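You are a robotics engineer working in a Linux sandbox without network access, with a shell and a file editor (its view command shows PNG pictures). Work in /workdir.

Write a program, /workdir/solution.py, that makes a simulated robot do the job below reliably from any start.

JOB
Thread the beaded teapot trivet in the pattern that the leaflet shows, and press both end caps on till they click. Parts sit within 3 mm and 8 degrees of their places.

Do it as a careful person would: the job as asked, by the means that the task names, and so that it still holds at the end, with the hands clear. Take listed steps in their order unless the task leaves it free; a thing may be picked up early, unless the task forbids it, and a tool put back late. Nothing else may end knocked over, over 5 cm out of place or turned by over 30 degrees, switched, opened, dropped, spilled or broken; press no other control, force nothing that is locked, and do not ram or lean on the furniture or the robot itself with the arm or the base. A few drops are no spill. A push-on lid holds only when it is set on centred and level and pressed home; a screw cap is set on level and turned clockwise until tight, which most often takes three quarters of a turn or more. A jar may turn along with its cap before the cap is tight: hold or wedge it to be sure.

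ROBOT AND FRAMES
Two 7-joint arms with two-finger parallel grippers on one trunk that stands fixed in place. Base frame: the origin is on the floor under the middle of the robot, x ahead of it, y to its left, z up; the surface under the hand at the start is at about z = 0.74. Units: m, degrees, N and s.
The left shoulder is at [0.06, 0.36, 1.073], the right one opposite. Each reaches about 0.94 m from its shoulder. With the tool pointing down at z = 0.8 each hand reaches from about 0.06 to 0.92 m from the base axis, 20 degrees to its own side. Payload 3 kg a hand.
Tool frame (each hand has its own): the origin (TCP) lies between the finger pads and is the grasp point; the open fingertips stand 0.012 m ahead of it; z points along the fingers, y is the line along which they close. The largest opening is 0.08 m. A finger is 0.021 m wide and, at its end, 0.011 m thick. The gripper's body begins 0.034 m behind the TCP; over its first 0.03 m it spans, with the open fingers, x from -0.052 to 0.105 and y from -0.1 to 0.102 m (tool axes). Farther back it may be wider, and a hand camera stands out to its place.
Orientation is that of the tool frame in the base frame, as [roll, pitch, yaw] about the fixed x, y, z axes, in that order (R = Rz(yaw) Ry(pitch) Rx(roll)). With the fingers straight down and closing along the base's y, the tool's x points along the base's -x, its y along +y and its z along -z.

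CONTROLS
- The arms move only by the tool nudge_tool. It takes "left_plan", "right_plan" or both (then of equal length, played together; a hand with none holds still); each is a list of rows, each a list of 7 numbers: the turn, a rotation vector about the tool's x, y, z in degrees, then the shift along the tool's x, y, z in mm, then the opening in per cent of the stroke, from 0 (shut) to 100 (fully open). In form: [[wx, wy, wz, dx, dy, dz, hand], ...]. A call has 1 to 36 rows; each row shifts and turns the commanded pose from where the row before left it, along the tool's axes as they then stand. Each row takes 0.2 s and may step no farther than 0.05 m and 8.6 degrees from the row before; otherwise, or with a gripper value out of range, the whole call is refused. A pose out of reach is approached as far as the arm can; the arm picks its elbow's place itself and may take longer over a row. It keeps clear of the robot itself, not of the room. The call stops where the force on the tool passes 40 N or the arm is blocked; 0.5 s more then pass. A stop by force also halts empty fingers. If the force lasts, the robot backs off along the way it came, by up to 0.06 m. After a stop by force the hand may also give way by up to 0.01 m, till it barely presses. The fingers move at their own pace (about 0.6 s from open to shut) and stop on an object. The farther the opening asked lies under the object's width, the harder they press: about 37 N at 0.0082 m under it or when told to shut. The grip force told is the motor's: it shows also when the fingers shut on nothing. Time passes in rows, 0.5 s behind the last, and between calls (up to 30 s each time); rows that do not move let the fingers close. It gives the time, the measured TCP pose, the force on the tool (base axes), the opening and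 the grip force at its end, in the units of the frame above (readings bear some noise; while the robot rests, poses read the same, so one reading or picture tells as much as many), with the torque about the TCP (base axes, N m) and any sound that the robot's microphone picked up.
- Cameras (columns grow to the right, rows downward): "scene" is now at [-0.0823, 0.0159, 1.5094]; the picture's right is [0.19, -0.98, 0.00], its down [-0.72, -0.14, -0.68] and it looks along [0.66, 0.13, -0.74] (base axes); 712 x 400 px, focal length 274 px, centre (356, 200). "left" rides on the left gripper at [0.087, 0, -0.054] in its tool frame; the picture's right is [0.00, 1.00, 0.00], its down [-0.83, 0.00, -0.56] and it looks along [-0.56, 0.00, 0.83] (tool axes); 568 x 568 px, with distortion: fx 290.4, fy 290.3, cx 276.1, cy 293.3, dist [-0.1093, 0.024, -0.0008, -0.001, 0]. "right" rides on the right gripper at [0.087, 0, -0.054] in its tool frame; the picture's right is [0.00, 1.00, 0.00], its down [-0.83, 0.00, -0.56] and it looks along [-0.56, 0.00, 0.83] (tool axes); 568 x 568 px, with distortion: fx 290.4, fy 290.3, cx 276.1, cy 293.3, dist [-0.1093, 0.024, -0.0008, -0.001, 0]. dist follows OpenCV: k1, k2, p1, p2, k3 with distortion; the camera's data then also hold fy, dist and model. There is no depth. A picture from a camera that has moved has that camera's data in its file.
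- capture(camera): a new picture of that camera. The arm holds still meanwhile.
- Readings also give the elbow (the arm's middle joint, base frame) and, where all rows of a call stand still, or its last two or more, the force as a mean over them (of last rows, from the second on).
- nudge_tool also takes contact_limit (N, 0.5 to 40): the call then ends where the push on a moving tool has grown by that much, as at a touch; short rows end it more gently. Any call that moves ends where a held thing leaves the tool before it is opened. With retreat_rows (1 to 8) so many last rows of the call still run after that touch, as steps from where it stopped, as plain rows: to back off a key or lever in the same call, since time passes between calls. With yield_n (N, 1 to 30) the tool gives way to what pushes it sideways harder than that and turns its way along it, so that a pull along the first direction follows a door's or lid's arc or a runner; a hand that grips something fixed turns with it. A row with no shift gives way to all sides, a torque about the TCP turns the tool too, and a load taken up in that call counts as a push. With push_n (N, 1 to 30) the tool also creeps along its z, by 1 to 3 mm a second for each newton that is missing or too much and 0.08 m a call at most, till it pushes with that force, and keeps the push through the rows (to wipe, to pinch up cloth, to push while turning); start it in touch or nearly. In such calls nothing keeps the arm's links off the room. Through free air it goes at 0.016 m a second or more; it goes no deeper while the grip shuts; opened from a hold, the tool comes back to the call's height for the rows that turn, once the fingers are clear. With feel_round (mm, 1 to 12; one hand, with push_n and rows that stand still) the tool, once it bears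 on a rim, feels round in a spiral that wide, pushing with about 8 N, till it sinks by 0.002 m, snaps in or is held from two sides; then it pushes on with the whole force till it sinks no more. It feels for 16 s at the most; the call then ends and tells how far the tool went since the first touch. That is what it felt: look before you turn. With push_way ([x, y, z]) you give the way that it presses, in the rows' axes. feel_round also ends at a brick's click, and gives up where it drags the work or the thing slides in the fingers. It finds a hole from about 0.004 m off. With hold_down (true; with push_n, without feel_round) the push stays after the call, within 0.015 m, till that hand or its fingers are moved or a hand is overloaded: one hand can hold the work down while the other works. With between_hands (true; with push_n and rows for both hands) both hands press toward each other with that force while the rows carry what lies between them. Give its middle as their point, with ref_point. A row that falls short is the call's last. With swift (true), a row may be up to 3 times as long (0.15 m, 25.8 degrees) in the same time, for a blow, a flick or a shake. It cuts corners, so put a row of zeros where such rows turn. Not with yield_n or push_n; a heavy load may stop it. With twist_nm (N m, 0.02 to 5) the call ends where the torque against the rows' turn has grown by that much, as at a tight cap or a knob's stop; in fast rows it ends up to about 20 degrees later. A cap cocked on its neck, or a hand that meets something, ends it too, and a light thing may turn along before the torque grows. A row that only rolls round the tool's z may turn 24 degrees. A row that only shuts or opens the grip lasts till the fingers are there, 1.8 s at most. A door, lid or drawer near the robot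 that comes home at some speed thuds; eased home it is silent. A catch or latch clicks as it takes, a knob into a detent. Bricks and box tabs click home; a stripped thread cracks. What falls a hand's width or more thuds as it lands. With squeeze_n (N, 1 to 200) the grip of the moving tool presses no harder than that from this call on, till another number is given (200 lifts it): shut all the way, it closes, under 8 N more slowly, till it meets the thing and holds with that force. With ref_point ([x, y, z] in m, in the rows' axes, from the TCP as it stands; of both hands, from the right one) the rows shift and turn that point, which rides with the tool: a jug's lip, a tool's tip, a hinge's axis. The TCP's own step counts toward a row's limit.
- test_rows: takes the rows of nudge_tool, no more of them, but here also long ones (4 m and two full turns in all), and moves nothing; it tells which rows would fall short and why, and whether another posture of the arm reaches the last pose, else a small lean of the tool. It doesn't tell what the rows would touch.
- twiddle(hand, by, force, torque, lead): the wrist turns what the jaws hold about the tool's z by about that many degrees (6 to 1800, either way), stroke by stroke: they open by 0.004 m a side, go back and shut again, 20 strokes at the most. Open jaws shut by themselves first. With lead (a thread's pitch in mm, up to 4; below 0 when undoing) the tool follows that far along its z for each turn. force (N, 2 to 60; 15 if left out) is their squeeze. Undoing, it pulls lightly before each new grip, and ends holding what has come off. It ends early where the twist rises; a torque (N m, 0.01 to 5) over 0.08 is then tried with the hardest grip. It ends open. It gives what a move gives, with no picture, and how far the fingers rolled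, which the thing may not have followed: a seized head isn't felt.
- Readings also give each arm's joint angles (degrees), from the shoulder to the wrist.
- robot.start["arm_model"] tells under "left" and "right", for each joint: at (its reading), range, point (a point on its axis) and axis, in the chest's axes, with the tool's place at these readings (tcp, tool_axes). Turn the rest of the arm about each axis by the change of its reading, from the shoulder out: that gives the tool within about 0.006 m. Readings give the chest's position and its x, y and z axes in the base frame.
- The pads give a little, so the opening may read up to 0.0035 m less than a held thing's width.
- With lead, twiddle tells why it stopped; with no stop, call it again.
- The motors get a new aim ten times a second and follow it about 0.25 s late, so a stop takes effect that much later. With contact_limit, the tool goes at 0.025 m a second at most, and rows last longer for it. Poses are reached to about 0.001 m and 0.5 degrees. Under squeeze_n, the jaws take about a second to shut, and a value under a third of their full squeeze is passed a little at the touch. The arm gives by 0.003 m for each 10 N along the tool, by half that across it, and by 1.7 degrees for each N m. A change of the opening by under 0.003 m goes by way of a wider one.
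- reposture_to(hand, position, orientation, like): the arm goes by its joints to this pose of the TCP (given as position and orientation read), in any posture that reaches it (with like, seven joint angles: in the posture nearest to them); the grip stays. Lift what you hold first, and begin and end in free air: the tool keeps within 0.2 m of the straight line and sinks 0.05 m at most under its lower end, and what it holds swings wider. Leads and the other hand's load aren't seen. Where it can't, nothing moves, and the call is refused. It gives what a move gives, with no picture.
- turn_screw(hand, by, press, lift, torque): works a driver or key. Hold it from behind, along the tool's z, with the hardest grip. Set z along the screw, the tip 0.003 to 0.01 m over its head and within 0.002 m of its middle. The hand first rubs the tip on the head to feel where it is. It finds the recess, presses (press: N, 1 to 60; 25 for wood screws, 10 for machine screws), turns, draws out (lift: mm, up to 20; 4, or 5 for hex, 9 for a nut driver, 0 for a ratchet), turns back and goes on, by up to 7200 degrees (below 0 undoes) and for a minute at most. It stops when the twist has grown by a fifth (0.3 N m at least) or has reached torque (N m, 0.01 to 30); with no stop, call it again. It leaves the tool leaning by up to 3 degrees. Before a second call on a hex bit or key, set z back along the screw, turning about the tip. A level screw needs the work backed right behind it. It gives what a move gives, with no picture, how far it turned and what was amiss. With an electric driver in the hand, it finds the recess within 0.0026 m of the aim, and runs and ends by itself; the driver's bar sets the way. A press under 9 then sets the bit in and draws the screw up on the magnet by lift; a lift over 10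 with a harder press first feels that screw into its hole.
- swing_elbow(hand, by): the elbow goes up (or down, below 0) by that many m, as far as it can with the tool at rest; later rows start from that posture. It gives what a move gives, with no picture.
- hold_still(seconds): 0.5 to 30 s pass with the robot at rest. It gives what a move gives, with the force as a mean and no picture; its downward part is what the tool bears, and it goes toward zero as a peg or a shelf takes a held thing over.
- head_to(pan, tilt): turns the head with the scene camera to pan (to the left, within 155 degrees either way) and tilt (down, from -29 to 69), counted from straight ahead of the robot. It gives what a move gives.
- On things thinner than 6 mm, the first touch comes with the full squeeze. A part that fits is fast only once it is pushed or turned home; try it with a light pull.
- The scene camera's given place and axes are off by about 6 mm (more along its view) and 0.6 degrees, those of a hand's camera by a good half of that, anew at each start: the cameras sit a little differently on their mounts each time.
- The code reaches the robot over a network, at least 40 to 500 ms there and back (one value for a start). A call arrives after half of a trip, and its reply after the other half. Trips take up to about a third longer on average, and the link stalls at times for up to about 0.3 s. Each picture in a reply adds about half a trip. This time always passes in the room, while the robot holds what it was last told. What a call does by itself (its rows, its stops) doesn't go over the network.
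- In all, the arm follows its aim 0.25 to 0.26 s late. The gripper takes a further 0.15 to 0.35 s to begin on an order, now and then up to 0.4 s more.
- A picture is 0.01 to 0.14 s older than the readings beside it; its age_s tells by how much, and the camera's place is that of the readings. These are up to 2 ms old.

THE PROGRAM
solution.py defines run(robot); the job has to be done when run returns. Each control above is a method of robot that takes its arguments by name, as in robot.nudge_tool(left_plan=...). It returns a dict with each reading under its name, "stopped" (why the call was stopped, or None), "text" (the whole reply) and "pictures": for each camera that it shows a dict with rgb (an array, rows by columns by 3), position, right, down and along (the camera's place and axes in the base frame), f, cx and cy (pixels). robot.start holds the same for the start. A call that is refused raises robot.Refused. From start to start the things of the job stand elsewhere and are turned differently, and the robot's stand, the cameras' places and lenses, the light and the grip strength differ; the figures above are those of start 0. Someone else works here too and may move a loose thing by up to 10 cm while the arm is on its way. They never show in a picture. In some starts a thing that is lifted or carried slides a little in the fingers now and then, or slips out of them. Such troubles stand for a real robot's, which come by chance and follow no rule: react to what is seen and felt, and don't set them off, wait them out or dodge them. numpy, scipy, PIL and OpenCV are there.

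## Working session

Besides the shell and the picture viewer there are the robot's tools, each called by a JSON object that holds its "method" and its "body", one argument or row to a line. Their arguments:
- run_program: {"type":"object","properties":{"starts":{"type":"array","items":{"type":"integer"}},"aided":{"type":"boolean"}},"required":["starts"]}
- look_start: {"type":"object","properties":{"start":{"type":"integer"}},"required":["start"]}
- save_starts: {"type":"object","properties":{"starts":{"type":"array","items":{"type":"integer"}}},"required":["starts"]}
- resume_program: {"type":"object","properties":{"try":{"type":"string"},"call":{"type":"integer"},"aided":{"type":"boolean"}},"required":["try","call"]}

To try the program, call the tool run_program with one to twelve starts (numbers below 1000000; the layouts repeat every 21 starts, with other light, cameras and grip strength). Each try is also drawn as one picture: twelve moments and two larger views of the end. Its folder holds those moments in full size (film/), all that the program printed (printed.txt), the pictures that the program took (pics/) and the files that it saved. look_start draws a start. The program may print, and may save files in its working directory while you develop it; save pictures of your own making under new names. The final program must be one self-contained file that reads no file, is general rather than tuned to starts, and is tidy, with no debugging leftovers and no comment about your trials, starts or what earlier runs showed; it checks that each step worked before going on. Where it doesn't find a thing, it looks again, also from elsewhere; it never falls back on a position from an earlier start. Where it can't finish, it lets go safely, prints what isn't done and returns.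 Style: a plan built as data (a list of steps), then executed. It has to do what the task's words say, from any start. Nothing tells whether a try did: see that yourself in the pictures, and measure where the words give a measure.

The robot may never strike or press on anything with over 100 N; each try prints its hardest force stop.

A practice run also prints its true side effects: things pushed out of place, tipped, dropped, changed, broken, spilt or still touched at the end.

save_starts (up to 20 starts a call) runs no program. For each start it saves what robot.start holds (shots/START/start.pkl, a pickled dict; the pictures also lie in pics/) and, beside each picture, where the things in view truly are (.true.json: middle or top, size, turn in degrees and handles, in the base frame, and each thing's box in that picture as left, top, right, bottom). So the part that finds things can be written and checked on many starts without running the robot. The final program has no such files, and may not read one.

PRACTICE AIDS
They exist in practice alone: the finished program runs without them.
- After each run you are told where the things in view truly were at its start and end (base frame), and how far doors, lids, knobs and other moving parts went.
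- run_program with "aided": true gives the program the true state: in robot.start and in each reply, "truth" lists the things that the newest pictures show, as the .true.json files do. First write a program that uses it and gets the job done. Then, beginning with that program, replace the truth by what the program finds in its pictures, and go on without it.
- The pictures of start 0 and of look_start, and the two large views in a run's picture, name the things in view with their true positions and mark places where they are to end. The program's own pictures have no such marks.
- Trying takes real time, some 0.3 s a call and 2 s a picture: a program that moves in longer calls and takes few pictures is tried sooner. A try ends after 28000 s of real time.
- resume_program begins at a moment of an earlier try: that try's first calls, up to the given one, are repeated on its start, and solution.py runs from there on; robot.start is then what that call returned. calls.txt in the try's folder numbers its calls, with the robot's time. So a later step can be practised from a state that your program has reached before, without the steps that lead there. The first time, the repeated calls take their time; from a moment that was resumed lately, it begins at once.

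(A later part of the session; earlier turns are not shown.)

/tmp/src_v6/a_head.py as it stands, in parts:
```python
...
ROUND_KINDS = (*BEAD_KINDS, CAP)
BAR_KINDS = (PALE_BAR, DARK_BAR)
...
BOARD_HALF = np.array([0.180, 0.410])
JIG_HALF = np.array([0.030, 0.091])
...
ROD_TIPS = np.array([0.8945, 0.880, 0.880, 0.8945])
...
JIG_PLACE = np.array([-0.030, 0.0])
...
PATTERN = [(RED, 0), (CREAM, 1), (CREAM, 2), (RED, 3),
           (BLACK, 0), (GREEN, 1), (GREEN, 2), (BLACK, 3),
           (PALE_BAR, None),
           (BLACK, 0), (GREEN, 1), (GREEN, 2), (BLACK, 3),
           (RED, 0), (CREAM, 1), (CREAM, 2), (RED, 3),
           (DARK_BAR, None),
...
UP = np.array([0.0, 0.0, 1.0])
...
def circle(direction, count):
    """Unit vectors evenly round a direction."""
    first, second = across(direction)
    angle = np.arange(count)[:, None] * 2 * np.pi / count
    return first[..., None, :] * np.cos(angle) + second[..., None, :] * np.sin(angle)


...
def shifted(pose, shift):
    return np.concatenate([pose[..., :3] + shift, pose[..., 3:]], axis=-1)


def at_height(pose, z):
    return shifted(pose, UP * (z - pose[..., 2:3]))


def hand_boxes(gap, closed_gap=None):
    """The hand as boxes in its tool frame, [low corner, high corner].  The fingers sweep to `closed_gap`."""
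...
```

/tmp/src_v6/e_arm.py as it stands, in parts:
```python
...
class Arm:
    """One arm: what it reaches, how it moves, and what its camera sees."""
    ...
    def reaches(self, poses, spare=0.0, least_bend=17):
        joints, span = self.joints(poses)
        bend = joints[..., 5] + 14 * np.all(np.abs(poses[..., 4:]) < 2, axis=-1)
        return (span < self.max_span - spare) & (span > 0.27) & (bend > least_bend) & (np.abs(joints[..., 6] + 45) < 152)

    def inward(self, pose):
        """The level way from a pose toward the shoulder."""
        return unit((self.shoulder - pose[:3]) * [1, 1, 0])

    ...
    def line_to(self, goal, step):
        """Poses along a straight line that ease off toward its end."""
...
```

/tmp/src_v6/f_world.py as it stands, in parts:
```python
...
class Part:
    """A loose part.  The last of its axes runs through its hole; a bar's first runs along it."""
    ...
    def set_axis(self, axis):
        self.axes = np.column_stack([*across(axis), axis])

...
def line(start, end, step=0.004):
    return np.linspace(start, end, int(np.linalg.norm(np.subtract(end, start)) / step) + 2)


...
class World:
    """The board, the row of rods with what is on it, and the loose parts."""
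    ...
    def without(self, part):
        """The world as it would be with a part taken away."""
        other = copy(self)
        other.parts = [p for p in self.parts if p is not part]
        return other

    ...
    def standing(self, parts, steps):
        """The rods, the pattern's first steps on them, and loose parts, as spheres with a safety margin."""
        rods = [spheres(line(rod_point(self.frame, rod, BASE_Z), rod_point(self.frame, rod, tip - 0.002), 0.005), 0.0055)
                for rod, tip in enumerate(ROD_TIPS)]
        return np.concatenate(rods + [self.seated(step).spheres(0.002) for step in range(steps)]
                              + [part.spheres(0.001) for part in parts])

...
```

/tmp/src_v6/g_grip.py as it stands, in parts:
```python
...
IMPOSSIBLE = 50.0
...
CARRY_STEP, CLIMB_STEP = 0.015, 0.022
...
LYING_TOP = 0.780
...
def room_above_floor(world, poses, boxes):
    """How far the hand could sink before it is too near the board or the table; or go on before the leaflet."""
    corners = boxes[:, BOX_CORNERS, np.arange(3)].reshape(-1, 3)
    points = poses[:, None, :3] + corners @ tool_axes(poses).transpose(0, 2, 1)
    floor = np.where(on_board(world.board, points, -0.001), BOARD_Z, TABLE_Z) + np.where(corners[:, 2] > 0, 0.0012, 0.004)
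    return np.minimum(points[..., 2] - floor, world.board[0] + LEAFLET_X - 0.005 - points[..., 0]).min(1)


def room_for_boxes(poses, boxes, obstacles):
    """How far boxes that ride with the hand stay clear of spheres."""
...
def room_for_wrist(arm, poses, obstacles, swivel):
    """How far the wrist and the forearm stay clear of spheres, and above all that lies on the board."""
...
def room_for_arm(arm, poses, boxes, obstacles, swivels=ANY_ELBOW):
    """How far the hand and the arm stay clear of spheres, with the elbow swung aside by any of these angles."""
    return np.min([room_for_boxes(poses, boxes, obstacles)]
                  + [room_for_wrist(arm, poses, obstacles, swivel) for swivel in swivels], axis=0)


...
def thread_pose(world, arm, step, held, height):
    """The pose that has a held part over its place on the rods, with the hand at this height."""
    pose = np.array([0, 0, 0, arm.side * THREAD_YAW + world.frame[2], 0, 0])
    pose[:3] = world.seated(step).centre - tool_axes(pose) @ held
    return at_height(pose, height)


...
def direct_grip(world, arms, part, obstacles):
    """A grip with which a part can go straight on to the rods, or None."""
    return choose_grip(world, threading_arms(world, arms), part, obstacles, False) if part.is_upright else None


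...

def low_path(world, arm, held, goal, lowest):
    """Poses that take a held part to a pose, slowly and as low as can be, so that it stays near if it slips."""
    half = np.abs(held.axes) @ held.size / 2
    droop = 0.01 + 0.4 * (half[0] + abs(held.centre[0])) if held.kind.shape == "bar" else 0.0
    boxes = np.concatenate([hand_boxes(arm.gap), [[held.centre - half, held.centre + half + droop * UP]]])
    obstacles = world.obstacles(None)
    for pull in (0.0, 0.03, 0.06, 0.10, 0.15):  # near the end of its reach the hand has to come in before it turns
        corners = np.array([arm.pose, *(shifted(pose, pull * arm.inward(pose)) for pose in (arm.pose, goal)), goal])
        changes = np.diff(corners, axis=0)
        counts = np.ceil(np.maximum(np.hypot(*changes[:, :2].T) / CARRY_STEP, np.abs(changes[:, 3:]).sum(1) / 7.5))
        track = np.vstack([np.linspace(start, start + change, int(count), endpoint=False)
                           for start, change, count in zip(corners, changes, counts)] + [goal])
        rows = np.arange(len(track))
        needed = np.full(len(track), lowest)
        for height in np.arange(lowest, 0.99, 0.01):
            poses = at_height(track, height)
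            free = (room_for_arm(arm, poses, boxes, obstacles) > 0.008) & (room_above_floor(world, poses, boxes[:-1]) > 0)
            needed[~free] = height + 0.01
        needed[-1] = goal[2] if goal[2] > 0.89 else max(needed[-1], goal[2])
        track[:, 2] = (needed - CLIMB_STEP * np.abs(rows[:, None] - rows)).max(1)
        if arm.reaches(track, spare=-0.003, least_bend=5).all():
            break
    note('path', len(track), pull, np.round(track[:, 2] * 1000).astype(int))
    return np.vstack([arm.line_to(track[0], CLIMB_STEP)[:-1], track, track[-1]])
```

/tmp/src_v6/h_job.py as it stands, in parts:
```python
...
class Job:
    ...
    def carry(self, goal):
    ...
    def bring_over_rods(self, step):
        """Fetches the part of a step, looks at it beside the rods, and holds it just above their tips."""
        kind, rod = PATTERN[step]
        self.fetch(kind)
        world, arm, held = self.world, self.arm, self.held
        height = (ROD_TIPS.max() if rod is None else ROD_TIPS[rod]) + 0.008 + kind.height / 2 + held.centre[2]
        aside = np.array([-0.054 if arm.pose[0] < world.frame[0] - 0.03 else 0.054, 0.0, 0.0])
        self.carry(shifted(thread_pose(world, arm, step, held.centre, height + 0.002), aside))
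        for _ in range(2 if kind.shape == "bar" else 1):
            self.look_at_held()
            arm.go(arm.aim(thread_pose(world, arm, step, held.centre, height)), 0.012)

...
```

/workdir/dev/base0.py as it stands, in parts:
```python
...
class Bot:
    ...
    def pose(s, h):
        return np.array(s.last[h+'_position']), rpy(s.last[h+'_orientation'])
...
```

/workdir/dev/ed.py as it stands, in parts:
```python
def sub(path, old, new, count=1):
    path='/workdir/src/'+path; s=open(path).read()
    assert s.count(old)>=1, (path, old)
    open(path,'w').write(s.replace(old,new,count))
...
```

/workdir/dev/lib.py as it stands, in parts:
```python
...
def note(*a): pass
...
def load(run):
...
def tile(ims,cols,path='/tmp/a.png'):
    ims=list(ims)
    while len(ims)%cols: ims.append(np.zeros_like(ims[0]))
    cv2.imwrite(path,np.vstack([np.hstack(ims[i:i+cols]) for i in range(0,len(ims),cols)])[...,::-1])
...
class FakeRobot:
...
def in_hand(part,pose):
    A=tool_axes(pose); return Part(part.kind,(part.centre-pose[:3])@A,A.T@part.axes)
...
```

View /workdir/runs/034_start56/film.png

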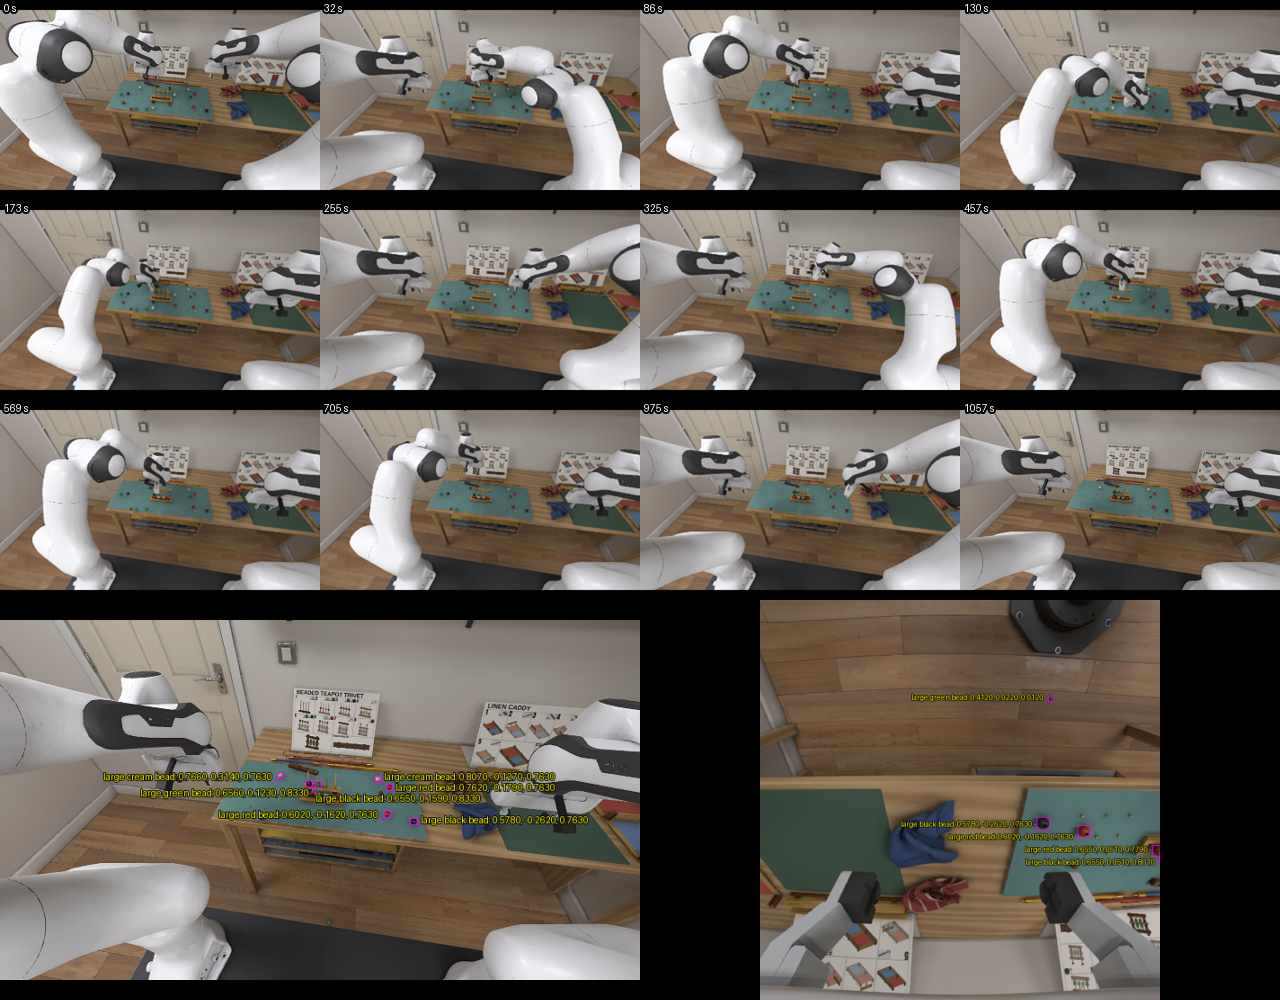

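```bash
cd /workdir && for r in runs/02[2-9]* runs/03*; do [ -f $r/notes.txt ] || continue; if grep -q "slipped out\|moved in the fingers" $r/notes.txt; then echo "== $r $(grep -m1 WORLD $r/notes.txt | cut -c1-50)"; grep -E "^\S+ (pick|TROUBLE|inspected|search) " $r/notes.txt | grep -B1 -A3 -E "slipped out|moved in the f" | cut -c1-120; fi; done | cut -c1-120 | head -220
```

```text
== runs/022_start11 [33] WORLD [0.685 0.055] [ 0.6558  0.0553 -0.0899]
[49] pick thin pale bar [0.5887 0.0272 0.7566] left [  0.5787  -0.0464   0.767  -97.7278   8.       0.    ] 0.034 0.44 0
[53] TROUBLE the thin pale bar slipped out [  0.5705  -0.0431   0.8339 -96.6      7.9     -0.1   ]
[54] search thin pale bar
[72] pick thin pale bar [0.5874 0.0185 0.7572] right [ 0.5776 -0.0538  0.7662 82.2993  0.      0.    ] 0.034 -0.02 0.06 
[85] pick red bead [ 0.7216 -0.0639  0.763 ] right [ 0.7216 -0.0639  0.766  90.      0.      0.    ] 0.03840000000000000
--
[145] TROUBLE the red bead could not be carried there [   0.6438    0.2632    0.8001 -136.2       0.        0.1   ]
[146] TROUBLE the red bead slipped out [   0.6845    0.3347    0.8    -150.        0.        0.    ]
[147] search red bead
[175] inspected red bead [0.631  0.2977 0.7644] [-0.4639  0.4512  0.7624] 40.32714453714741 6.295114689318597
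[182] pick red bead [ 0.6494 -0.2763  0.7632] right [ 0.6494 -0.2763  0.7662 90.      0.      0.    ] 0.0384000000000000
--
[257] pick thin pale bar [ 0.7304 -0.1603  0.7572] right [ 0.7502 -0.1255  0.7661 60.372   0.      0.    ] 0.034 -0.61 0
[261] TROUBLE the thin pale bar slipped out [ 0.7325 -0.0319  0.8818 73.1    -0.1     0.    ]
[262] search thin pale bar
[279] pick thin pale bar [ 0.7374 -0.0987  0.7569] right [ 0.7374 -0.0987  0.7659 66.5292  0.      0.    ] 0.034 -1.43 0
[295] pick black bead [ 0.7745 -0.1693  0.7633] right [ 0.7745 -0.1693  0.7663 90.      0.      0.    ] 0.03840000000000
[299] TROUBLE the black bead could not be carried there [ 0.7256  0.0375  0.8795 89.7    -0.2     0.1   ]
[300] TROUBLE the black bead slipped out [  0.7305   0.035    0.806  180.       0.       0.    ]
[301] search black bead
[319] pick black bead [ 0.7373 -0.0323  0.7629] left [   0.7373   -0.0323    0.7659 -170.        0.        0.    ] 0.038
[333] pick green bead [0.7347 0.2872 0.7627] left [  0.7347   0.2872   0.7657 -90.       0.       0.    ] 0.038400000000
== runs/022_start19 [32] WORLD [0.683 0.057] [0.6541 0.0551 0.3075]
[98] TROUBLE the red bead could not be carried there [  0.7143  -0.0584   0.8518 -89.7     -0.1      0.1   ]
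[99] TROUBLE the red bead slipped out [  0.593   -0.0826   0.8    -90.       0.       0.    ]
[100] search red bead
[119] pick red bead [ 0.674  -0.0683  0.7633] right [ 0.674  -0.0683  0.7663 90.      0.      0.    ] 0.0384000000000000
[133] pick cream bead [ 0.723  -0.2274  0.7631] right [ 0.723  -0.2274  0.7661 90.      0.      0.    ] 0.03840000000000
== runs/022_start7 [32] WORLD [0.635 0.055] [0.6047 0.0551 0.3182]
[314] pick thick dark bar [0.684  0.18   0.7597] left [  0.7035   0.1759   0.7658 -11.82     0.       0.    ] 0.034 -0.8
[318] TROUBLE the thick dark bar slipped out [  0.6956   0.1485   0.8548 -26.5     -0.1     -0.1   ]
[319] search thick dark bar
[334] pick thick dark bar [0.6905 0.1781 0.7596] left [  0.6905   0.1781   0.7656 -12.2091   0.       0.    ] 0.034 -1.2
[364] inspected end cap [0.6811 0.0512 0.7601] [0. 0. 1.] 0.0 5.846024948117802
== runs/023_start8 [32] WORLD [0.735 0.105] [0.7051 0.105  0.3201]
[86] pick thin pale bar [0.8004 0.1056 0.757 ] left [  0.8005   0.1828   0.7697 -90.0648 -28.       0.    ] 0.034 0.69 0
[90] TROUBLE the thin pale bar slipped out [  0.7928   0.2697   0.8034 -90.2    -28.      -0.1   ]
[91] search thin pale bar
[107] pick thin pale bar [0.797  0.1379 0.757 ] left [  0.7974   0.2109   0.7659 -90.3037   0.       0.    ] 0.034 0.0 0
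[141] search end cap
== runs/025_start25 [33] WORLD [0.685 0.155] [ 0.6555  0.1552 -0.027 ]
[349] pick thick dark bar [0.8447 0.1491 0.7597] left [  0.8285   0.1857   0.7657 -66.0357   0.       0.    ] 0.034 0.31
[354] TROUBLE the thick dark bar has moved in the fingers [  0.7095   0.1966   0.9173 -90.027    0.       0.    ]
[364] pick thick dark bar [0.743  0.2387 0.7598] left [  0.7429   0.2787   0.7659 -89.9311   0.       0.    ] 0.034 0.52
[396] inspected end cap [ 0.6642 -0.0273  0.7602] [0. 0. 1.] 0.0 4.962691125657657
[402] pick end cap [ 0.6643 -0.0274  0.7602] left [   0.6643   -0.0274    0.7657 -110.        0.        0.    ] 0.0337 0
== runs/025_start33 [33] WORLD [0.685 0.107] [ 0.6546  0.1064 -0.1256]
[116] pick thin pale bar [0.7479 0.0779 0.7566] left [  0.7534   0.0052   0.7657 -85.6672   0.       0.    ] 0.034 0.0 0
[120] TROUBLE the thin pale bar slipped out [  0.755    0.0023   0.8455 -85.8      0.      -0.1   ]
[121] search thin pale bar
[137] pick thin pale bar [0.7506 0.0743 0.7565] left [  0.7553   0.0085   0.7656 -85.8749   0.       0.    ] 0.034 0.0 0
[141] TROUBLE the thin pale bar slipped out [  0.79     0.0809   0.8    -90.       0.       0.    ]
[142] TROUBLE the left hand was stopped: stopped in row 2 (left hand): the held thing left the tool; the commanded pose 
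[143] search thin pale bar
[190] pick red bead [0.7276 0.2064 0.7629] left [   0.7276    0.2064    0.7659 -110.        0.        0.    ] 0.03840000
== runs/025_start34 [33] WORLD [0.685 0.205] [0.6553 0.2053 0.1636]
[143] pick cream bead [0.7742 0.3199 0.7629] left [  0.7742   0.3199   0.7659 -90.       0.       0.    ] 0.038400000000
[147] TROUBLE the cream bead slipped out [  0.7082   0.2228   0.9031 -90.       0.4      0.1   ]
[148] search cream bead
[164] pick cream bead [0.7348 0.3086 0.7628] left [   0.7348    0.3086    0.7658 -100.        0.        0.    ] 0.038400
[178] pick cream bead [0.7604 0.0512 0.7627] left [  0.7604   0.0512   0.7657 -90.       0.       0.    ] 0.038400000000
== runs/025_start38 [33] WORLD [0.735 0.105] [0.7057 0.1047 0.0909]
[176] pick red bead [ 0.6451 -0.0061  0.7628] left [   0.6451   -0.0061    0.7658 -100.        0.        0.    ] 0.03840
[180] TROUBLE the red bead slipped out [  0.6503   0.1309   0.8831 -91.7      0.       0.2   ]
[181] search red bead
[199] pick red bead [0.7957 0.1743 0.7631] left [   0.7957    0.1743    0.7661 -130.        0.        0.    ] 0.03840000
[213] pick cream bead [ 0.6456 -0.0801  0.7631] left [  0.6456  -0.0801   0.7661 -90.       0.       0.    ] 0.038400000
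--
[449] pick red bead [ 0.6459 -0.2247  0.7636] right [ 0.6459 -0.2247  0.7666 90.      0.      0.    ] 0.0384000000000000
[453] TROUBLE the red bead slipped out [ 0.6448 -0.1882  0.8005 89.9     0.2     0.    ]
[454] search red bead
[474] pick red bead [ 0.6058 -0.2171  0.7636] left [  0.6058  -0.2171   0.7666 -90.       0.       0.    ] 0.03840000000
[488] pick cream bead [0.7578 0.4165 0.7631] left [  0.7578   0.4165   0.7661 -90.       0.       0.    ] 0.038400000000
--
[632] pick end cap [0.6546 0.3446 0.76  ] left [  0.6546   0.3446   0.7655 -80.       0.       0.    ] 0.0337 0.0 0.06 e
[636] TROUBLE the end cap slipped out [  0.6538   0.2925   0.7999 -81.9      0.1     -0.1   ]
[637] search end cap
[667] inspected end cap [0.5889 0.355  0.7599] [0. 0. 1.] 0.0 5.605484790049578
[671] pick end cap [0.5889 0.3552 0.7599] left [  0.5889   0.3552   0.7654 -90.       0.       0.    ] 0.0337 0.0 0.06 e
== runs/025_start39 [33] WORLD [0.685 0.205] [0.6552 0.2061 0.044 ]
[210] pick thin pale bar [ 0.7674 -0.04    0.7567] left [  0.7304  -0.0249   0.7657 -22.2714   0.       0.    ] 0.034 0.
[215] TROUBLE the thin pale bar has moved in the fingers [  0.7091   0.2461   0.9185 -89.956    0.       0.    ]
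[225] pick thin pale bar [0.7143 0.3047 0.7567] left [  0.714    0.3447   0.7658 -89.5793   0.       0.    ] 0.034 0.07 
[241] pick black bead [0.7118 0.4659 0.7629] left [  0.7118   0.4659   0.7659 -90.       0.       0.    ] 0.038400000000
[255] pick green bead [0.6591 0.4316 0.7625] left [  0.6591   0.4316   0.7655 -50.       0.       0.    ] 0.038400000000
== runs/028_start6 [32] WORLD [0.685 0.155] [0.6543 0.1552 0.1743]
[81] pick red bead [0.9089 0.1803 0.7527] left [  0.9015   0.1831   0.7631 -20.3495 -24.564   -0.374 ] 0.038400000000000
[85] TROUBLE the red bead slipped out [  0.9015   0.183    0.7855 -20.5    -24.9     -0.2   ]
[86] search red bead
[119] inspected red bead [0.9083 0.177  0.753 ] [-0.438   0.4787  0.761 ] 40.45078616374603 4.300815590019669
[126] pick red bead [0.9083 0.177  0.753 ] left [   0.9012    0.18      0.7636 -198.2566   28.1707    2.7774] 0.03840000
== runs/031_start22 [32] WORLD [0.735 0.155] [ 0.7057  0.1554 -0.0212]
[319] pick green bead [0.7318 0.3573 0.7628] left [  0.7318   0.3573   0.7658 -60.       0.       0.    ] 0.038400000000
[323] TROUBLE the green bead slipped out [  0.7589   0.1432   0.8993 -88.9      0.2      0.1   ]
[324] search green bead
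[352] inspected green bead [0.8887 0.2805 0.7628] [0. 0. 1.] 0.0 3.6000000000000005
[357] pick green bead [0.8888 0.2805 0.7629] left [  0.8871   0.2816   0.7677 -32.4132 -20.9906   0.0576] 0.038400000000
== runs/031_start27 [32] WORLD [0.685 0.155] [0.6554 0.1555 0.0192]
[336] pick black bead [0.7312 0.1796 0.7633] left [   0.7312    0.1796    0.7663 -160.        0.        0.    ] 0.038400
[340] TROUBLE the black bead slipped out [   0.7118    0.1129    0.8863 -100.5      -0.3       0.3   ]
[341] search black bead
[356] pick black bead [0.5742 0.3474 0.763 ] left [  0.5742   0.3474   0.766  -90.       0.       0.    ] 0.038400000000
[370] pick thin pale bar [0.6551 0.3437 0.7567] left [  0.6551   0.3437   0.7657 -90.0346   0.       0.    ] 0.033999998
--
[455] pick red bead [ 0.5213 -0.0238  0.7632] left [  0.5213  -0.0238   0.7662 -90.       0.       0.    ] 0.03840000000
[459] TROUBLE the red bead slipped out [  0.5713   0.1216   0.8789 -89.8      0.2      0.    ]
[460] search red bead
[478] pick red bead [0.6124 0.4433 0.7631] left [  0.6124   0.4433   0.7661 -40.       0.       0.    ] 0.03840000000000
[492] pick cream bead [ 0.5884 -0.2187  0.7633] left [  0.5884  -0.2187   0.7663 -90.       0.       0.    ] 0.038400000
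== runs/033_start45 [32] WORLD [0.685 0.007] [0.6544 0.0061 0.1321]
[76] pick thin pale bar [ 0.76   -0.1161  0.7575] right [  0.7603  -0.1764   0.7698 -89.6547  36.       0.    ] 0.033999
[90] TROUBLE the thin pale bar slipped out [  0.7586  -0.1692   0.8554 -89.9     36.3      0.3   ]
[91] search thin pale bar
[103] search thick dark bar
[124] pick thick dark bar [ 0.876 -0.403  0.752] right [ 0.8758 -0.423   0.7582 90.      0.     -9.    ] 0.0392720009724
--
[331] pick green bead [0.6584 0.3809 0.763 ] left [  0.6584   0.3809   0.766  -90.       0.       0.    ] 0.038400000000
[335] TROUBLE the green bead slipped out [  0.697    0.0774   0.8952 -90.3      0.1      0.    ]
[336] search green bead
[352] pick green bead [0.651  0.1534 0.7631] left [  0.651    0.1534   0.7661 -90.       0.       0.    ] 0.038400000000
[366] pick black bead [ 0.5308 -0.2691  0.7628] left [  0.5308  -0.2691   0.7658 -60.       0.       0.    ] 0.038400000
[370] TROUBLE the black bead slipped out [  0.5684  -0.1494   0.8021 -75.8     -0.3      0.1   ]
[371] search black bead
[406] inspected black bead [ 0.5607 -0.1802  0.7646] [-0.6733 -0.0863  0.7343] 42.750025180306345 6.666666666666668
[410] pick black bead [ 0.5607 -0.1803  0.7645] right [ 0.5607 -0.1802  0.7675 41.7834  0.1159 -0.1424] 0.03840000000000
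--
[480] pick red bead [0.7866 0.2069 0.7632] left [  0.7866   0.2069   0.7662 -90.       0.       0.    ] 0.03840000000000
[484] TROUBLE the red bead slipped out [  0.7062  -0.0521   0.9194 -90.       0.1     -0.2   ]
[485] search red bead
[518] inspected red bead [ 0.7425 -0.1088  0.7645] [ 0.891  -0.0766  0.4475] 63.41512934496876 6.75723864600909
[523] pick red bead [ 0.7425 -0.1089  0.7645] right [  0.7432  -0.1089   0.7674 174.037  -13.8669   0.3614] 0.0384000000
[537] pick red bead [ 0.7416 -0.1911  0.7632] right [ 0.7416 -0.1911  0.7662 90.      0.      0.    ] 0.0384000000000000
[541] TROUBLE the red bead slipped out [ 0.7086 -0.0472  0.9209 89.8     0.1     0.2   ]
[542] search red bead
[560] pick red bead [0.7649 0.0192 0.7634] left [   0.7649    0.0192    0.7664 -150.        0.        0.    ] 0.03840000
[564] TROUBLE the red bead slipped out [   0.7267   -0.0249    0.8681 -109.4      -0.2       0.    ]
[565] search red bead
[585] pick red bead [ 0.8201 -0.0843  0.7629] right [ 0.8196 -0.0846  0.766  23.1092 -8.0884 -0.1267] 0.0384000000000000
[598] pick red bead [ 0.7739 -0.0873  0.763 ] right [ 0.7739 -0.0873  0.766  80.      0.      0.    ] 0.0384000000000000
== runs/034_start50 [32] WORLD [0.735 0.105] [0.7053 0.1048 0.0631]
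[147] pick red bead [0.6052 0.0911 0.763 ] left [  0.6052   0.0911   0.766  -40.       0.       0.    ] 0.03840000000000
[151] TROUBLE the red bead slipped out [  0.6533   0.1579   0.9163 -89.8      0.1     -0.1   ]
[152] search red bead
[222] pick red bead [ 0.7216 -0.0682  0.7631] left [   0.7216   -0.0682    0.7661 -130.        0.        0.    ] 0.03840
[236] pick cream bead [0.742  0.2557 0.7634] left [  0.742    0.2557   0.7664 -80.       0.       0.    ] 0.038400000000
== runs/034_start53 [33] WORLD [0.685 0.053] [0.6558 0.0552 0.3748]
[124] pick black bead [ 0.6437 -0.0687  0.7626] left [  0.6437  -0.0687   0.7656 -80.       0.       0.    ] 0.038400000
[128] TROUBLE the black bead slipped out [  0.5979  -0.0862   0.8004 -89.3     -0.2      0.3   ]
[129] search black bead
[151] pick thin pale bar [0.5881 0.0262 0.757 ] right [  0.5788  -0.0415   0.7675  82.1668 -15.       0.    ] 0.03399996
[165] pick red bead [ 0.7213 -0.0644  0.7633] right [ 0.7213 -0.0644  0.7663 90.      0.      0.    ] 0.0384000000000000
== runs/034_start54 [33] WORLD [0.685 0.105] [ 0.6552  0.1048 -0.0348]
[175] pick red bead [0.7333 0.2046 0.7633] left [   0.7333    0.2046    0.7663 -110.        0.        0.    ] 0.03840000
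[179] TROUBLE the red bead slipped out [  0.7096   0.1613   0.9148 -91.       0.1      0.3   ]
[180] search red bead
[195] pick red bead [0.6579 0.2336 0.7633] left [  0.6579   0.2336   0.7663 -90.       0.       0.    ] 0.03840000000000
[209] pick cream bead [ 0.6973 -0.0253  0.7635] left [  0.6973  -0.0253   0.7665 -90.       0.       0.    ] 0.038400000
== runs/034_start56 [33] WORLD [0.685 0.105] [ 0.6552  0.1056 -0.0603]
[210] pick green bead [0.5252 0.2003 0.7631] left [  0.5252   0.2003   0.7661 -90.       0.       0.    ] 0.038400000000
[214] TROUBLE the green bead slipped out [  0.5698   0.1347   0.8824 -89.4      0.2     -0.3   ]
[215] search green bead
[282] pick green bead [0.515  0.2804 0.7631] left [  0.515    0.2804   0.7661 -90.       0.       0.    ] 0.038400000000
[296] pick black bead [0.775  0.2196 0.763 ] left [  0.775    0.2196   0.766  -90.       0.       0.    ] 0.038400000000
```

```bash
cd /workdir && cat dev/ed.py && cat > /tmp/e.py <<'E'
exec(open('dev/ed.py').read())
s=open('src/g_grip.py').read()
i=s.index('def low_path(')
s=s[:i]+'''def routes(world, arm, goal):
    """Tracks to a pose: straight; nearer the shoulder, where the hand can turn; and round either end of the rods."""
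    start = arm.pose
    options = [[start, *(shifted(pose, pull * arm.inward(pose)) for pose in (start, goal)), goal]
               for pull in (0.0, 0.03, 0.06, 0.10, 0.15)]
    lanes = (start[1], *(world.frame[1] + np.outer((1, -1), (0.14, 0.17, 0.20)).ravel()))
    for y, share, turned in product(lanes, (0.0, 0.35, 0.7, 1.0), ((goal, goal), (start, goal), (start, start))):
        xs = (start[0] + share * (goal[0] - start[0]), goal[0])
        options.append([start, *([x, y, *pose[2:]] for x, pose in zip(xs, turned)), goal])
    for corners in np.array(options):
        changes = np.diff(corners, axis=0)
        counts = np.ceil(np.maximum(np.hypot(*changes[:, :2].T) / CARRY_STEP, np.abs(changes[:, 3:]).sum(1) / 7.5))
        yield np.vstack([np.linspace(corner, corner + change, int(count), endpoint=False)
                         for corner, change, count in zip(corners, changes, counts)] + [goal])


def raised(world, arm, track, boxes, obstacles, levels):
    """A track on the lowest of these levels at which the arm and its load, the last box, pass all obstacles."""
    rows, needed = np.arange(len(track)), np.full(len(track), levels[0])
    for level, higher in zip(levels, levels[1:]):
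        poses = at_height(track, level)
        free = (room_for_arm(arm, poses, boxes, obstacles) > 0.008) & (room_above_floor(world, poses, boxes[:-1]) > 0)
        needed[~free] = higher
    needed[-1] = track[-1, 2] if track[-1, 2] > 0.89 else max(needed[-1], track[-1, 2])
    return at_height(track, (needed - CLIMB_STEP * np.abs(rows[:, None] - rows)).max(1, keepdims=True))


def risk_of_loss(world, arm, kind, track):
    """What it costs that a part would roll off the table if it slipped on a track, or that the arm falls short."""
    offsets = track[:, :2] - world.board
    behind_jig = (offsets[:, 0] > JIG_PLACE[0] + JIG_HALF[0]) & (np.abs(offsets[:, 1]) < JIG_HALF[1])
    to_edge = np.minimum(BOARD_HALF[0] + offsets[:, 0] + 0.06 * behind_jig, BOARD_HALF[1] - offsets[:, 1])
    roll = (0.04 + 0.7 * (track[:, 2] - LYING_TOP)) * (0.4 if kind.shape == "bar" else 1.0)
    short = ~arm.reaches(track, spare=-0.003, least_bend=5)
    return np.sum(np.exp(-(np.maximum(to_edge, 0) / roll) ** 2) + 0.03 + IMPOSSIBLE * short)


def low_path(world, arm, held, goal, lowest):
    """Poses that take a held part to a pose: slowly, as low as can be, and where it stays on the table if it slips."""
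    half = np.abs(held.axes) @ held.size / 2
    droop = 0.01 + 0.4 * (half[0] + abs(held.centre[0])) if held.kind.shape == "bar" else 0.0
    boxes = np.concatenate([hand_boxes(arm.gap), [[held.centre - half, held.centre + half + droop * UP]]])
    rods, obstacles = world.standing([], 0)[::2], world.obstacles(None)

    def risk(track):
        return risk_of_loss(world, arm, held.kind, track)

    likely = sorted(routes(world, arm, goal), key=lambda track: risk(raised(world, arm, track, boxes, rods, (lowest, max(lowest, 0.88)))))
    track = min((raised(world, arm, track, boxes, obstacles, np.arange(lowest, 1.0, 0.01)) for track in likely[:3]), key=risk)
    note('path', len(track), round(risk(track), 2), np.round(track[::3, :3] * 1000).astype(int).tolist())
    return np.vstack([arm.line_to(track[0], CLIMB_STEP)[:-1], track, track[-1]])
'''
open('src/g_grip.py','w').write(s)
sub('h_job.py','''        aside = np.array([-0.054 if arm.pose[0] < world.frame[0] - 0.03 else 0.054, 0.0, 0.0])
        self.carry(shifted(thread_pose(world, arm, step, held.centre, height + 0.002), aside))
''','''        over = thread_pose(world, arm, step, held.centre, height + 0.002)
        behind = (shifted(over, (distance, 0, 0)) for distance in (0.054, 0.044, 0.034, 0.024))
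        self.carry(next((pose for pose in behind if arm.reaches(pose, spare=0.004)), over))
''')
sub('h_job.py','looks at it beside the rods','looks at it behind the rods')
E
python3 /tmp/e.py && cat > /tmp/t.py <<'E'
exec(open('dev/lib.py').read())
def off(run):
    W=pickle.load(open(run+'/world.pkl','rb')); d=pickle.load(open(run+'/log.pkl','rb'))
    arms=[Arm(FakeRobot(d['start']),n) for n in ('left','right')]
    w=World(W['board']); w.frame=W['frame']
    K={k.name:k for k in ROUND_KINDS+BAR_KINDS}
    w.parts=[Part(K[n],c,a,credit=2) for n,c,a,t in W['parts'] if t>0.9]
    return w,arms
import types
ims=[]
for run in sys.argv[1:]:
    w,arms=off(run); S=1100
    im=np.full((int(.46*S),int(.9*S),3),255,np.uint8)
    P=lambda p:(int((w.board[1]+.45-p[1])*S),int((w.board[0]+.25-p[0])*S))
    cv2.rectangle(im,P(w.board+BOARD_HALF),P(w.board-BOARD_HALF),(0,0,0)); cv2.rectangle(im,P(w.board+JIG_PLACE+JIG_HALF),P(w.board+JIG_PLACE-JIG_HALF),(0,0,0))
    for part in list(w.parts):
        part.set_axis(UP) if part.kind.shape!='bar' else None
        g=direct_grip(w,arms,part,w.obstacles(part))
        cv2.circle(im,P(part.centre),10,(0,0,0) if g else (200,200,200),1)
        if not g: continue
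        arm=g.arm; arm.pose=g.pose; arm.reply=dict(arm.reply); arm.reply[arm.name+'_finger_gap']=part.kind.width
        held=in_hand(part,g.pose); step=next(i for i,(k,r) in enumerate(PATTERN) if k is part.kind); kind,rod=PATTERN[step]
        height = (ROD_TIPS.max() if rod is None else ROD_TIPS[rod]) + 0.008 + kind.height / 2 + held.centre[2]
        over = thread_pose(w, arm, step, held.centre, height + 0.002)
        goal=next((p for p in (shifted(over,(d,0,0)) for d in (0.054, 0.044, 0.034, 0.024)) if arm.reaches(p,spare=0.004)),over)
        t=time.time(); tr=low_path(w.without(part),arm,held,goal,0.80)
        print(part.kind.name,part.centre[:2]-w.board,arm.name,g.pose[3],len(tr),round(risk_of_loss(w,arm,kind,tr),2),round(time.time()-t,2))
        for a,b in zip(tr,tr[1:]):
            h=np.clip((b[2]-0.8)/0.1,0,1); cv2.line(im,P(a),P(b),(int(255*h),int(160*(1-h)),0),2 if kind.shape!='bar' else 4)
    ims.append(im)
tile(ims,2)
E
python3 /tmp/t.py runs/034_start50 runs/034_start56 runs/034_start53 runs/034_start52
```

```text
def sub(path, old, new, count=1):
    path='/workdir/src/'+path; s=open(path).read()
    assert s.count(old)>=1, (path, old)
    open(path,'w').write(s.replace(old,new,count))
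def between(path, start, end, new):
    path='/workdir/src/'+path; s=open(path).read()
    a=s.index(start); b=s.index(end,a+1) if end else len(s)
    open(path,'w').write(s[:a]+new+s[b:])
red bead [-0.0136 -0.173 ] left -130.0 22 0.91 1.93
cream bead [-0.0836 -0.2733] left -40.0 28 1.07 2.37
black bead [-0.1396 -0.2222] left -30.0 31 4.17 2.32
black bead [-0.1254 -0.077 ] left -110.0 27 7.93 2.1
green bead [-0.1281 -0.1533] left -70.0 27 2.81 2.96
red bead [-0.0929  0.0399] left 0.0 28 4.79 2.79
cream bead [-0.1618  0.1845] left -90.0 27 6.06 2.97
black bead [-0.107   0.2026] left -90.0 21 1.33 2.32
green bead [-0.0959  0.1129] left -80.0 23 1.07 1.79
cream bead [0.007  0.1508] left -80.0 16 0.55 1.55
black bead [-0.0183  0.3165] left -90.0 24 0.97 1.82
green bead [-0.0531  0.1986] left -90.0 21 0.72 1.98
green bead [-0.1141  0.3382] left -90.0 31 2.04 2.54
end cap [0.0577 0.2137] left -90.0 16 0.56 1.51
thick dark bar [0.145  0.1136] left -105.76889128441063 18 0.54 1.61
red bead [-0.0829 -0.2669] left -40.0 30 1.15 2.29
red bead [-0.083  -0.0786] left 30.0 39 3.42 2.58
cream bead [ 0.0342 -0.1117] left -80.0 16 0.53 2.12
cream bead [-0.1379  0.0474] left -50.0 33 4.0 2.84
green bead [-0.1701  0.1753] left -90.0 29 6.85 2.98
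green bead [-0.1601  0.0954] left -90.0 30 6.18 2.75
end cap [-0.175   0.2162] left -90.0 27 7.38 2.75
red bead [-0.12    0.2962] left -90.0 27 2.17 2.37
cream bead [0.0809 0.2095] left -90.0 19 0.61 2.01
black bead [-0.0122  0.2924] left -90.0 22 0.78 2.21
green bead [-0.0312  0.3493] left -90.0 28 2.08 2.55
thick dark bar [-0.1002  0.1715] left -94.81665706394135 21 0.74 2.44
red bead [-0.0359 -0.3301] right 90.0 32 1.15 3.04
red bead [ 0.0364 -0.1177] right 90.0 19 0.68 2.02
red bead [-0.1161 -0.344 ] right 90.0 41 2.39 3.77
black bead [ 0.0893 -0.2229] right 90.0 25 0.84 3.2
black bead [-0.0417 -0.1218] right 90.0 21 0.82 2.18
green bead [ 0.0454 -0.0737] right 130.0 15 0.49 1.82
end cap [ 0.1122 -0.1788] right 90.0 22 0.75 2.28
cream bead [-0.1639 -0.239 ] left -90.0 31 7.09 2.88
black bead [0.1334 0.1728] left -90.0 16 0.54 2.17
green bead [0.0366 0.1477] left -80.0 15 0.53 1.81
end cap [-0.0393  0.1656] left -30.0 19 0.67 1.87
red bead [-0.0455  0.2316] left -130.0 19 0.65 2.17
black bead [0.1114 0.2458] left -90.0 19 0.64 2.52
green bead [0.0494 0.2337] left -90.0 20 0.68 2.81
green bead [-0.0965  0.3644] left -90.0 31 3.34 2.78
thin pale bar [-0.1441  0.018 ] left -97.20194240457295 20 2.88 2.54
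thick dark bar [0.0357 0.2299] left -8.670190019875776 23 0.69 2.74
red bead [-0.091  -0.3254] left -90.0 33 1.35 3.53
red bead [ 0.0389 -0.0667] right 150.0 17 0.58 2.38
black bead [-0.0639 -0.3792] right 90.0 35 1.2 3.5
black bead [-0.1511 -0.1077] left -90.0 37 5.6 2.46
green bead [ 0.0508 -0.1264] left -90.0 17 0.56 1.72
end cap [ 0.0599 -0.1704] left -90.0 21 0.71 1.74
red bead [-0.173  -0.2115] left -90.0 36 7.51 3.17
red bead [0.1447 0.114 ] left -140.0 14 0.47 2.5
cream bead [0.1307 0.0721] left -90.0 13 0.42 1.91
black bead [0.0996 0.1121] left -50.0 13 0.45 1.75
cream bead [0.0767 0.1768] left -90.0 17 0.55 2.21
black bead [-0.1615  0.3249] left -90.0 31 6.64 3.46
green bead [-0.1692  0.2478] left -90.0 34 6.9 3.56
green bead [-0.1022  0.3737] left -90.0 32 4.31 3.33
```

View /tmp/a.png

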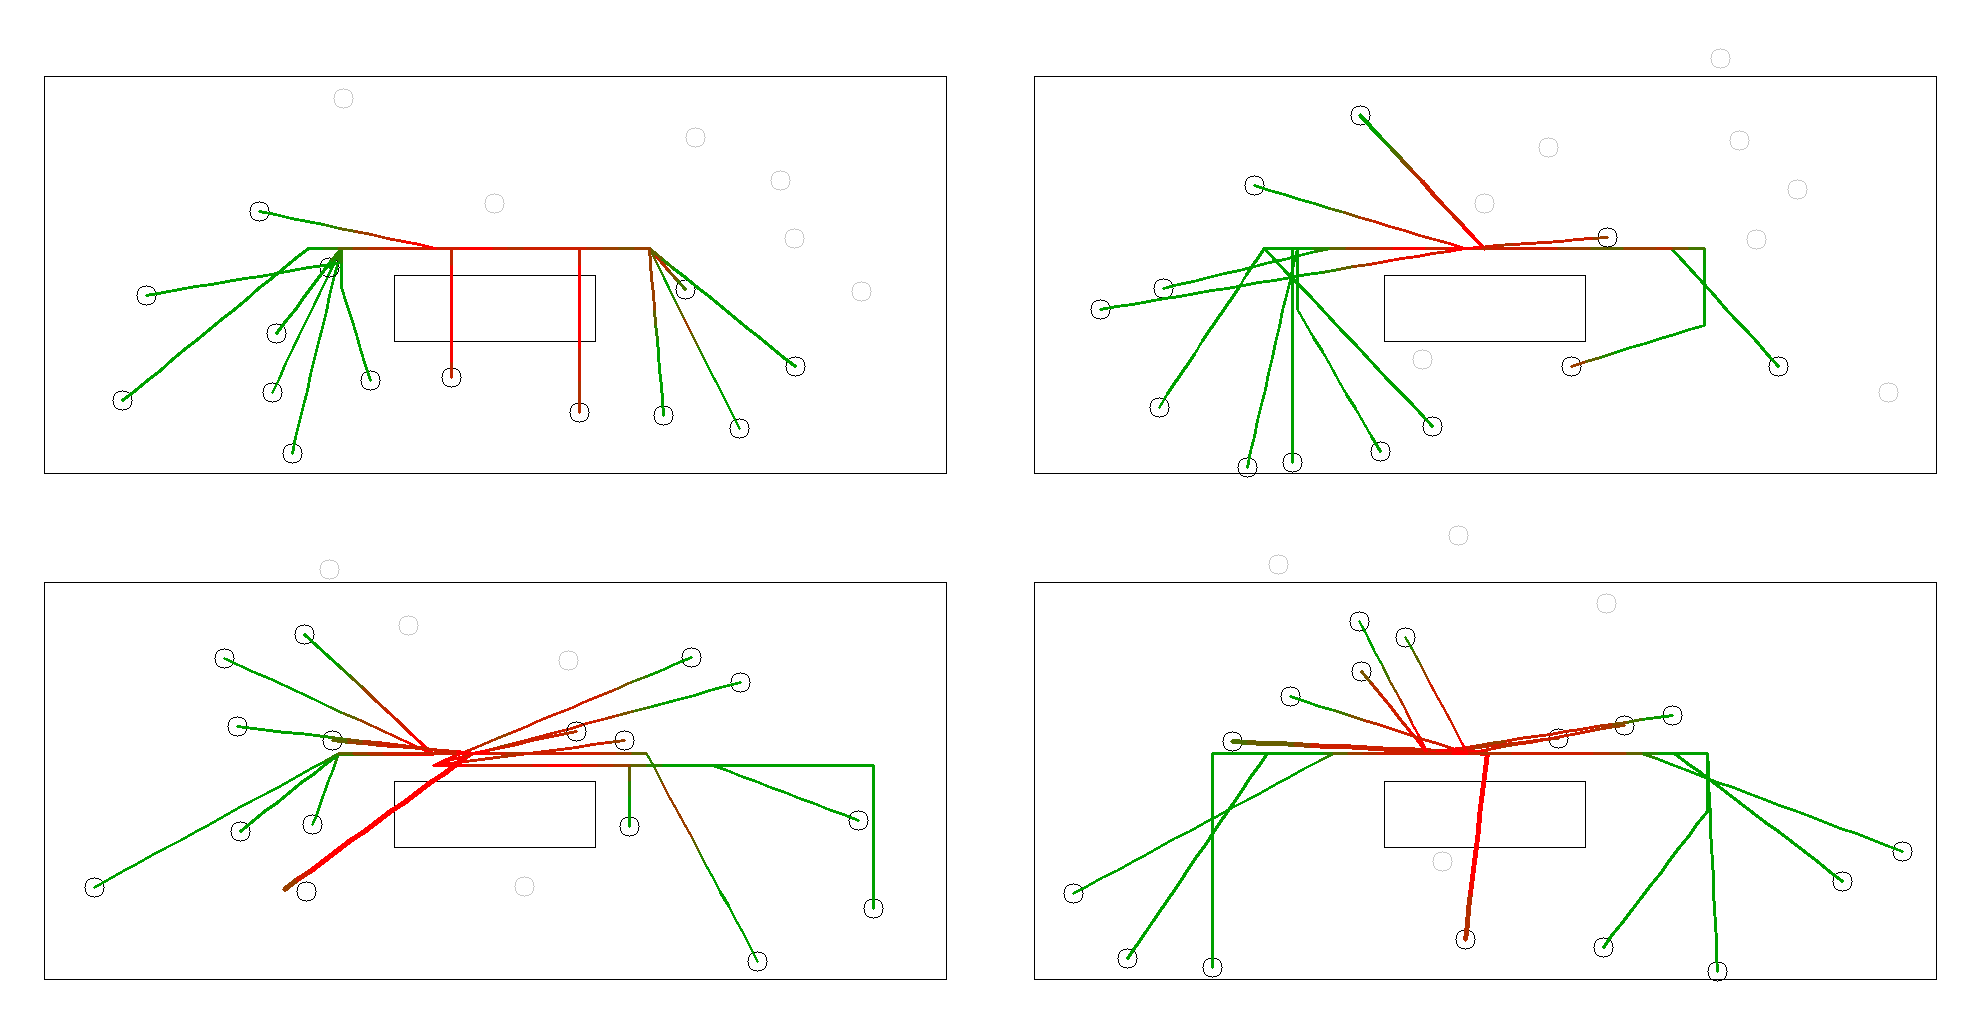

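```bash
cd /workdir && cat > /tmp/t2.py <<'E'
exec(open('/tmp/t.py').read().split('import types')[0])
w,arms=off('runs/034_start50')
for part in list(w.parts):
    o=part.centre[:2]-w.board
    if o[0]<-0.06 and abs(o[1])<0.16:
        g=direct_grip(w,arms,part,w.obstacles(part))
        if not g: continue
        arm=g.arm; boxes=hand_boxes(0.0244); ob=w.without(part).obstacles(None)
        print(part.kind.name,o,g.pose,g.cost)
        for dx in (0,-0.015):
          for dy in np.arange(-0.12,0.121,0.04):
            p=at_height(shifted(g.pose,(dx,dy,0)),0.80)[None]
            print('  ',dx,round(dy,2),np.array([room_for_boxes(p,boxes,ob)[0]]+[room_for_wrist(arm,p,ob,s)[0] for s in (-30,0,30)]))
E
python3 /tmp/t2.py
```

```text
black bead [-0.1254 -0.077 ] [   0.6096    0.028     0.7661 -110.        0.        0.    ] 0.06
   0 -0.12 [0.0195 0.1128 0.1265 0.1266]
   0 -0.08 [0.0135 0.0965 0.1008 0.1012]
   0 -0.04 [0.0229 0.0816 0.0826 0.089 ]
   0 0.0 [0.0052 0.0728 0.0798 0.0923]
   0 0.04 [-0.0055  0.0787  0.0917  0.0938]
   0 0.08 [-0.0055  0.0777  0.0819  0.0924]
   0 0.12 [-0.0055  0.074   0.0873  0.094 ]
   -0.015 -0.12 [0.016  0.1219 0.1348 0.1339]
   -0.015 -0.08 [0.0122 0.1059 0.1093 0.1098]
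   -0.015 -0.04 [0.0194 0.0907 0.0914 0.0987]
   -0.015 0.0 [0.0139 0.0813 0.0879 0.1023]
   -0.015 0.04 [0.0014 0.0852 0.1001 0.1037]
   -0.015 0.08 [0.0028 0.0867 0.0907 0.102 ]
   -0.015 0.12 [0.0026 0.0818 0.0957 0.1038]
green bead [-0.1281 -0.1533] [  0.6069  -0.0483   0.7661 -70.       0.       0.    ] 0.06000003415094585
   0 -0.12 [0.0165 0.1546 0.1764 0.177 ]
   0 -0.08 [0.0134 0.131  0.1516 0.1562]
   0 -0.04 [0.0158 0.1129 0.1255 0.1252]
   0 0.0 [0.025  0.0967 0.1002 0.1009]
   0 0.04 [0.0043 0.0818 0.0831 0.0904]
   0 0.08 [-0.0055  0.074   0.0818  0.0943]
   0 0.12 [-0.0055  0.081   0.094   0.0954]
   -0.015 -0.12 [0.0266 0.1618 0.177  0.177 ]
   -0.015 -0.08 [0.0129 0.1394 0.1603 0.1629]
   -0.015 -0.04 [0.019  0.1221 0.1339 0.1327]
   -0.015 0.0 [0.0303 0.1062 0.1089 0.1098]
   -0.015 0.04 [0.0183 0.0911 0.0921 0.1003]
   -0.015 0.08 [0.0047 0.0827 0.0901 0.1045]
   -0.015 0.12 [0.0033 0.0877 0.1028 0.1054]
red bead [-0.0929  0.0399] [0.6421 0.1449 0.7662 0.     0.     0.    ] 0.27
   0 -0.12 [0.0067 0.061  0.0664 0.0738]
   0 -0.08 [0.0067 0.0694 0.0751 0.0755]
   0 -0.04 [0.0066 0.0644 0.067  0.0747]
   0 0.0 [0.0066 0.0633 0.0713 0.0759]
   0 0.04 [0.0066 0.0751 0.0777 0.072 ]
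   0 0.08 [0.0066 0.0909 0.0823 0.0745]
   0 0.12 [0.0169 0.1079 0.0962 0.0952]
   -0.015 -0.12 [0.015  0.0652 0.0714 0.0815]
   -0.015 -0.08 [0.0152 0.0726 0.0819 0.0833]
   -0.015 -0.04 [0.0216 0.0699 0.0733 0.0821]
   -0.015 0.0 [0.0216 0.0668 0.0777 0.0838]
   -0.015 0.04 [0.0132 0.0798 0.0855 0.0788]
   -0.015 0.08 [0.0131 0.0979 0.091  0.0814]
   -0.015 0.12 [0.0165 0.1168 0.1031 0.1015]
green bead [-0.0959  0.1129] [  0.6391   0.2179   0.7658 -80.       0.       0.    ] 0.030000034150945848
   0 -0.12 [-0.0055  0.0673  0.0693  0.0759]
   0 -0.08 [-0.0055  0.0627  0.0712  0.0778]
   0 -0.04 [-0.0055  0.0734  0.0781  0.0742]
   0 0.0 [0.0131 0.0893 0.0832 0.0738]
   0 0.04 [0.0296 0.1066 0.094  0.0918]
   0 0.08 [0.0125 0.1253 0.1184 0.0927]
   0 0.12 [0.0182 0.1514 0.1495 0.0917]
   -0.015 -0.12 [-0.0055  0.0734  0.0758  0.0836]
   -0.015 -0.08 [-0.0055  0.0671  0.0776  0.0861]
   -0.015 -0.04 [-0.0055  0.0778  0.086   0.0815]
   -0.015 0.0 [0.0157 0.0959 0.0921 0.081 ]
   -0.015 0.04 [0.0297 0.1153 0.1015 0.0985]
   -0.015 0.08 [0.0131 0.134  0.1242 0.1008]
   -0.015 0.12 [0.0215 0.158  0.155  0.0993]
```

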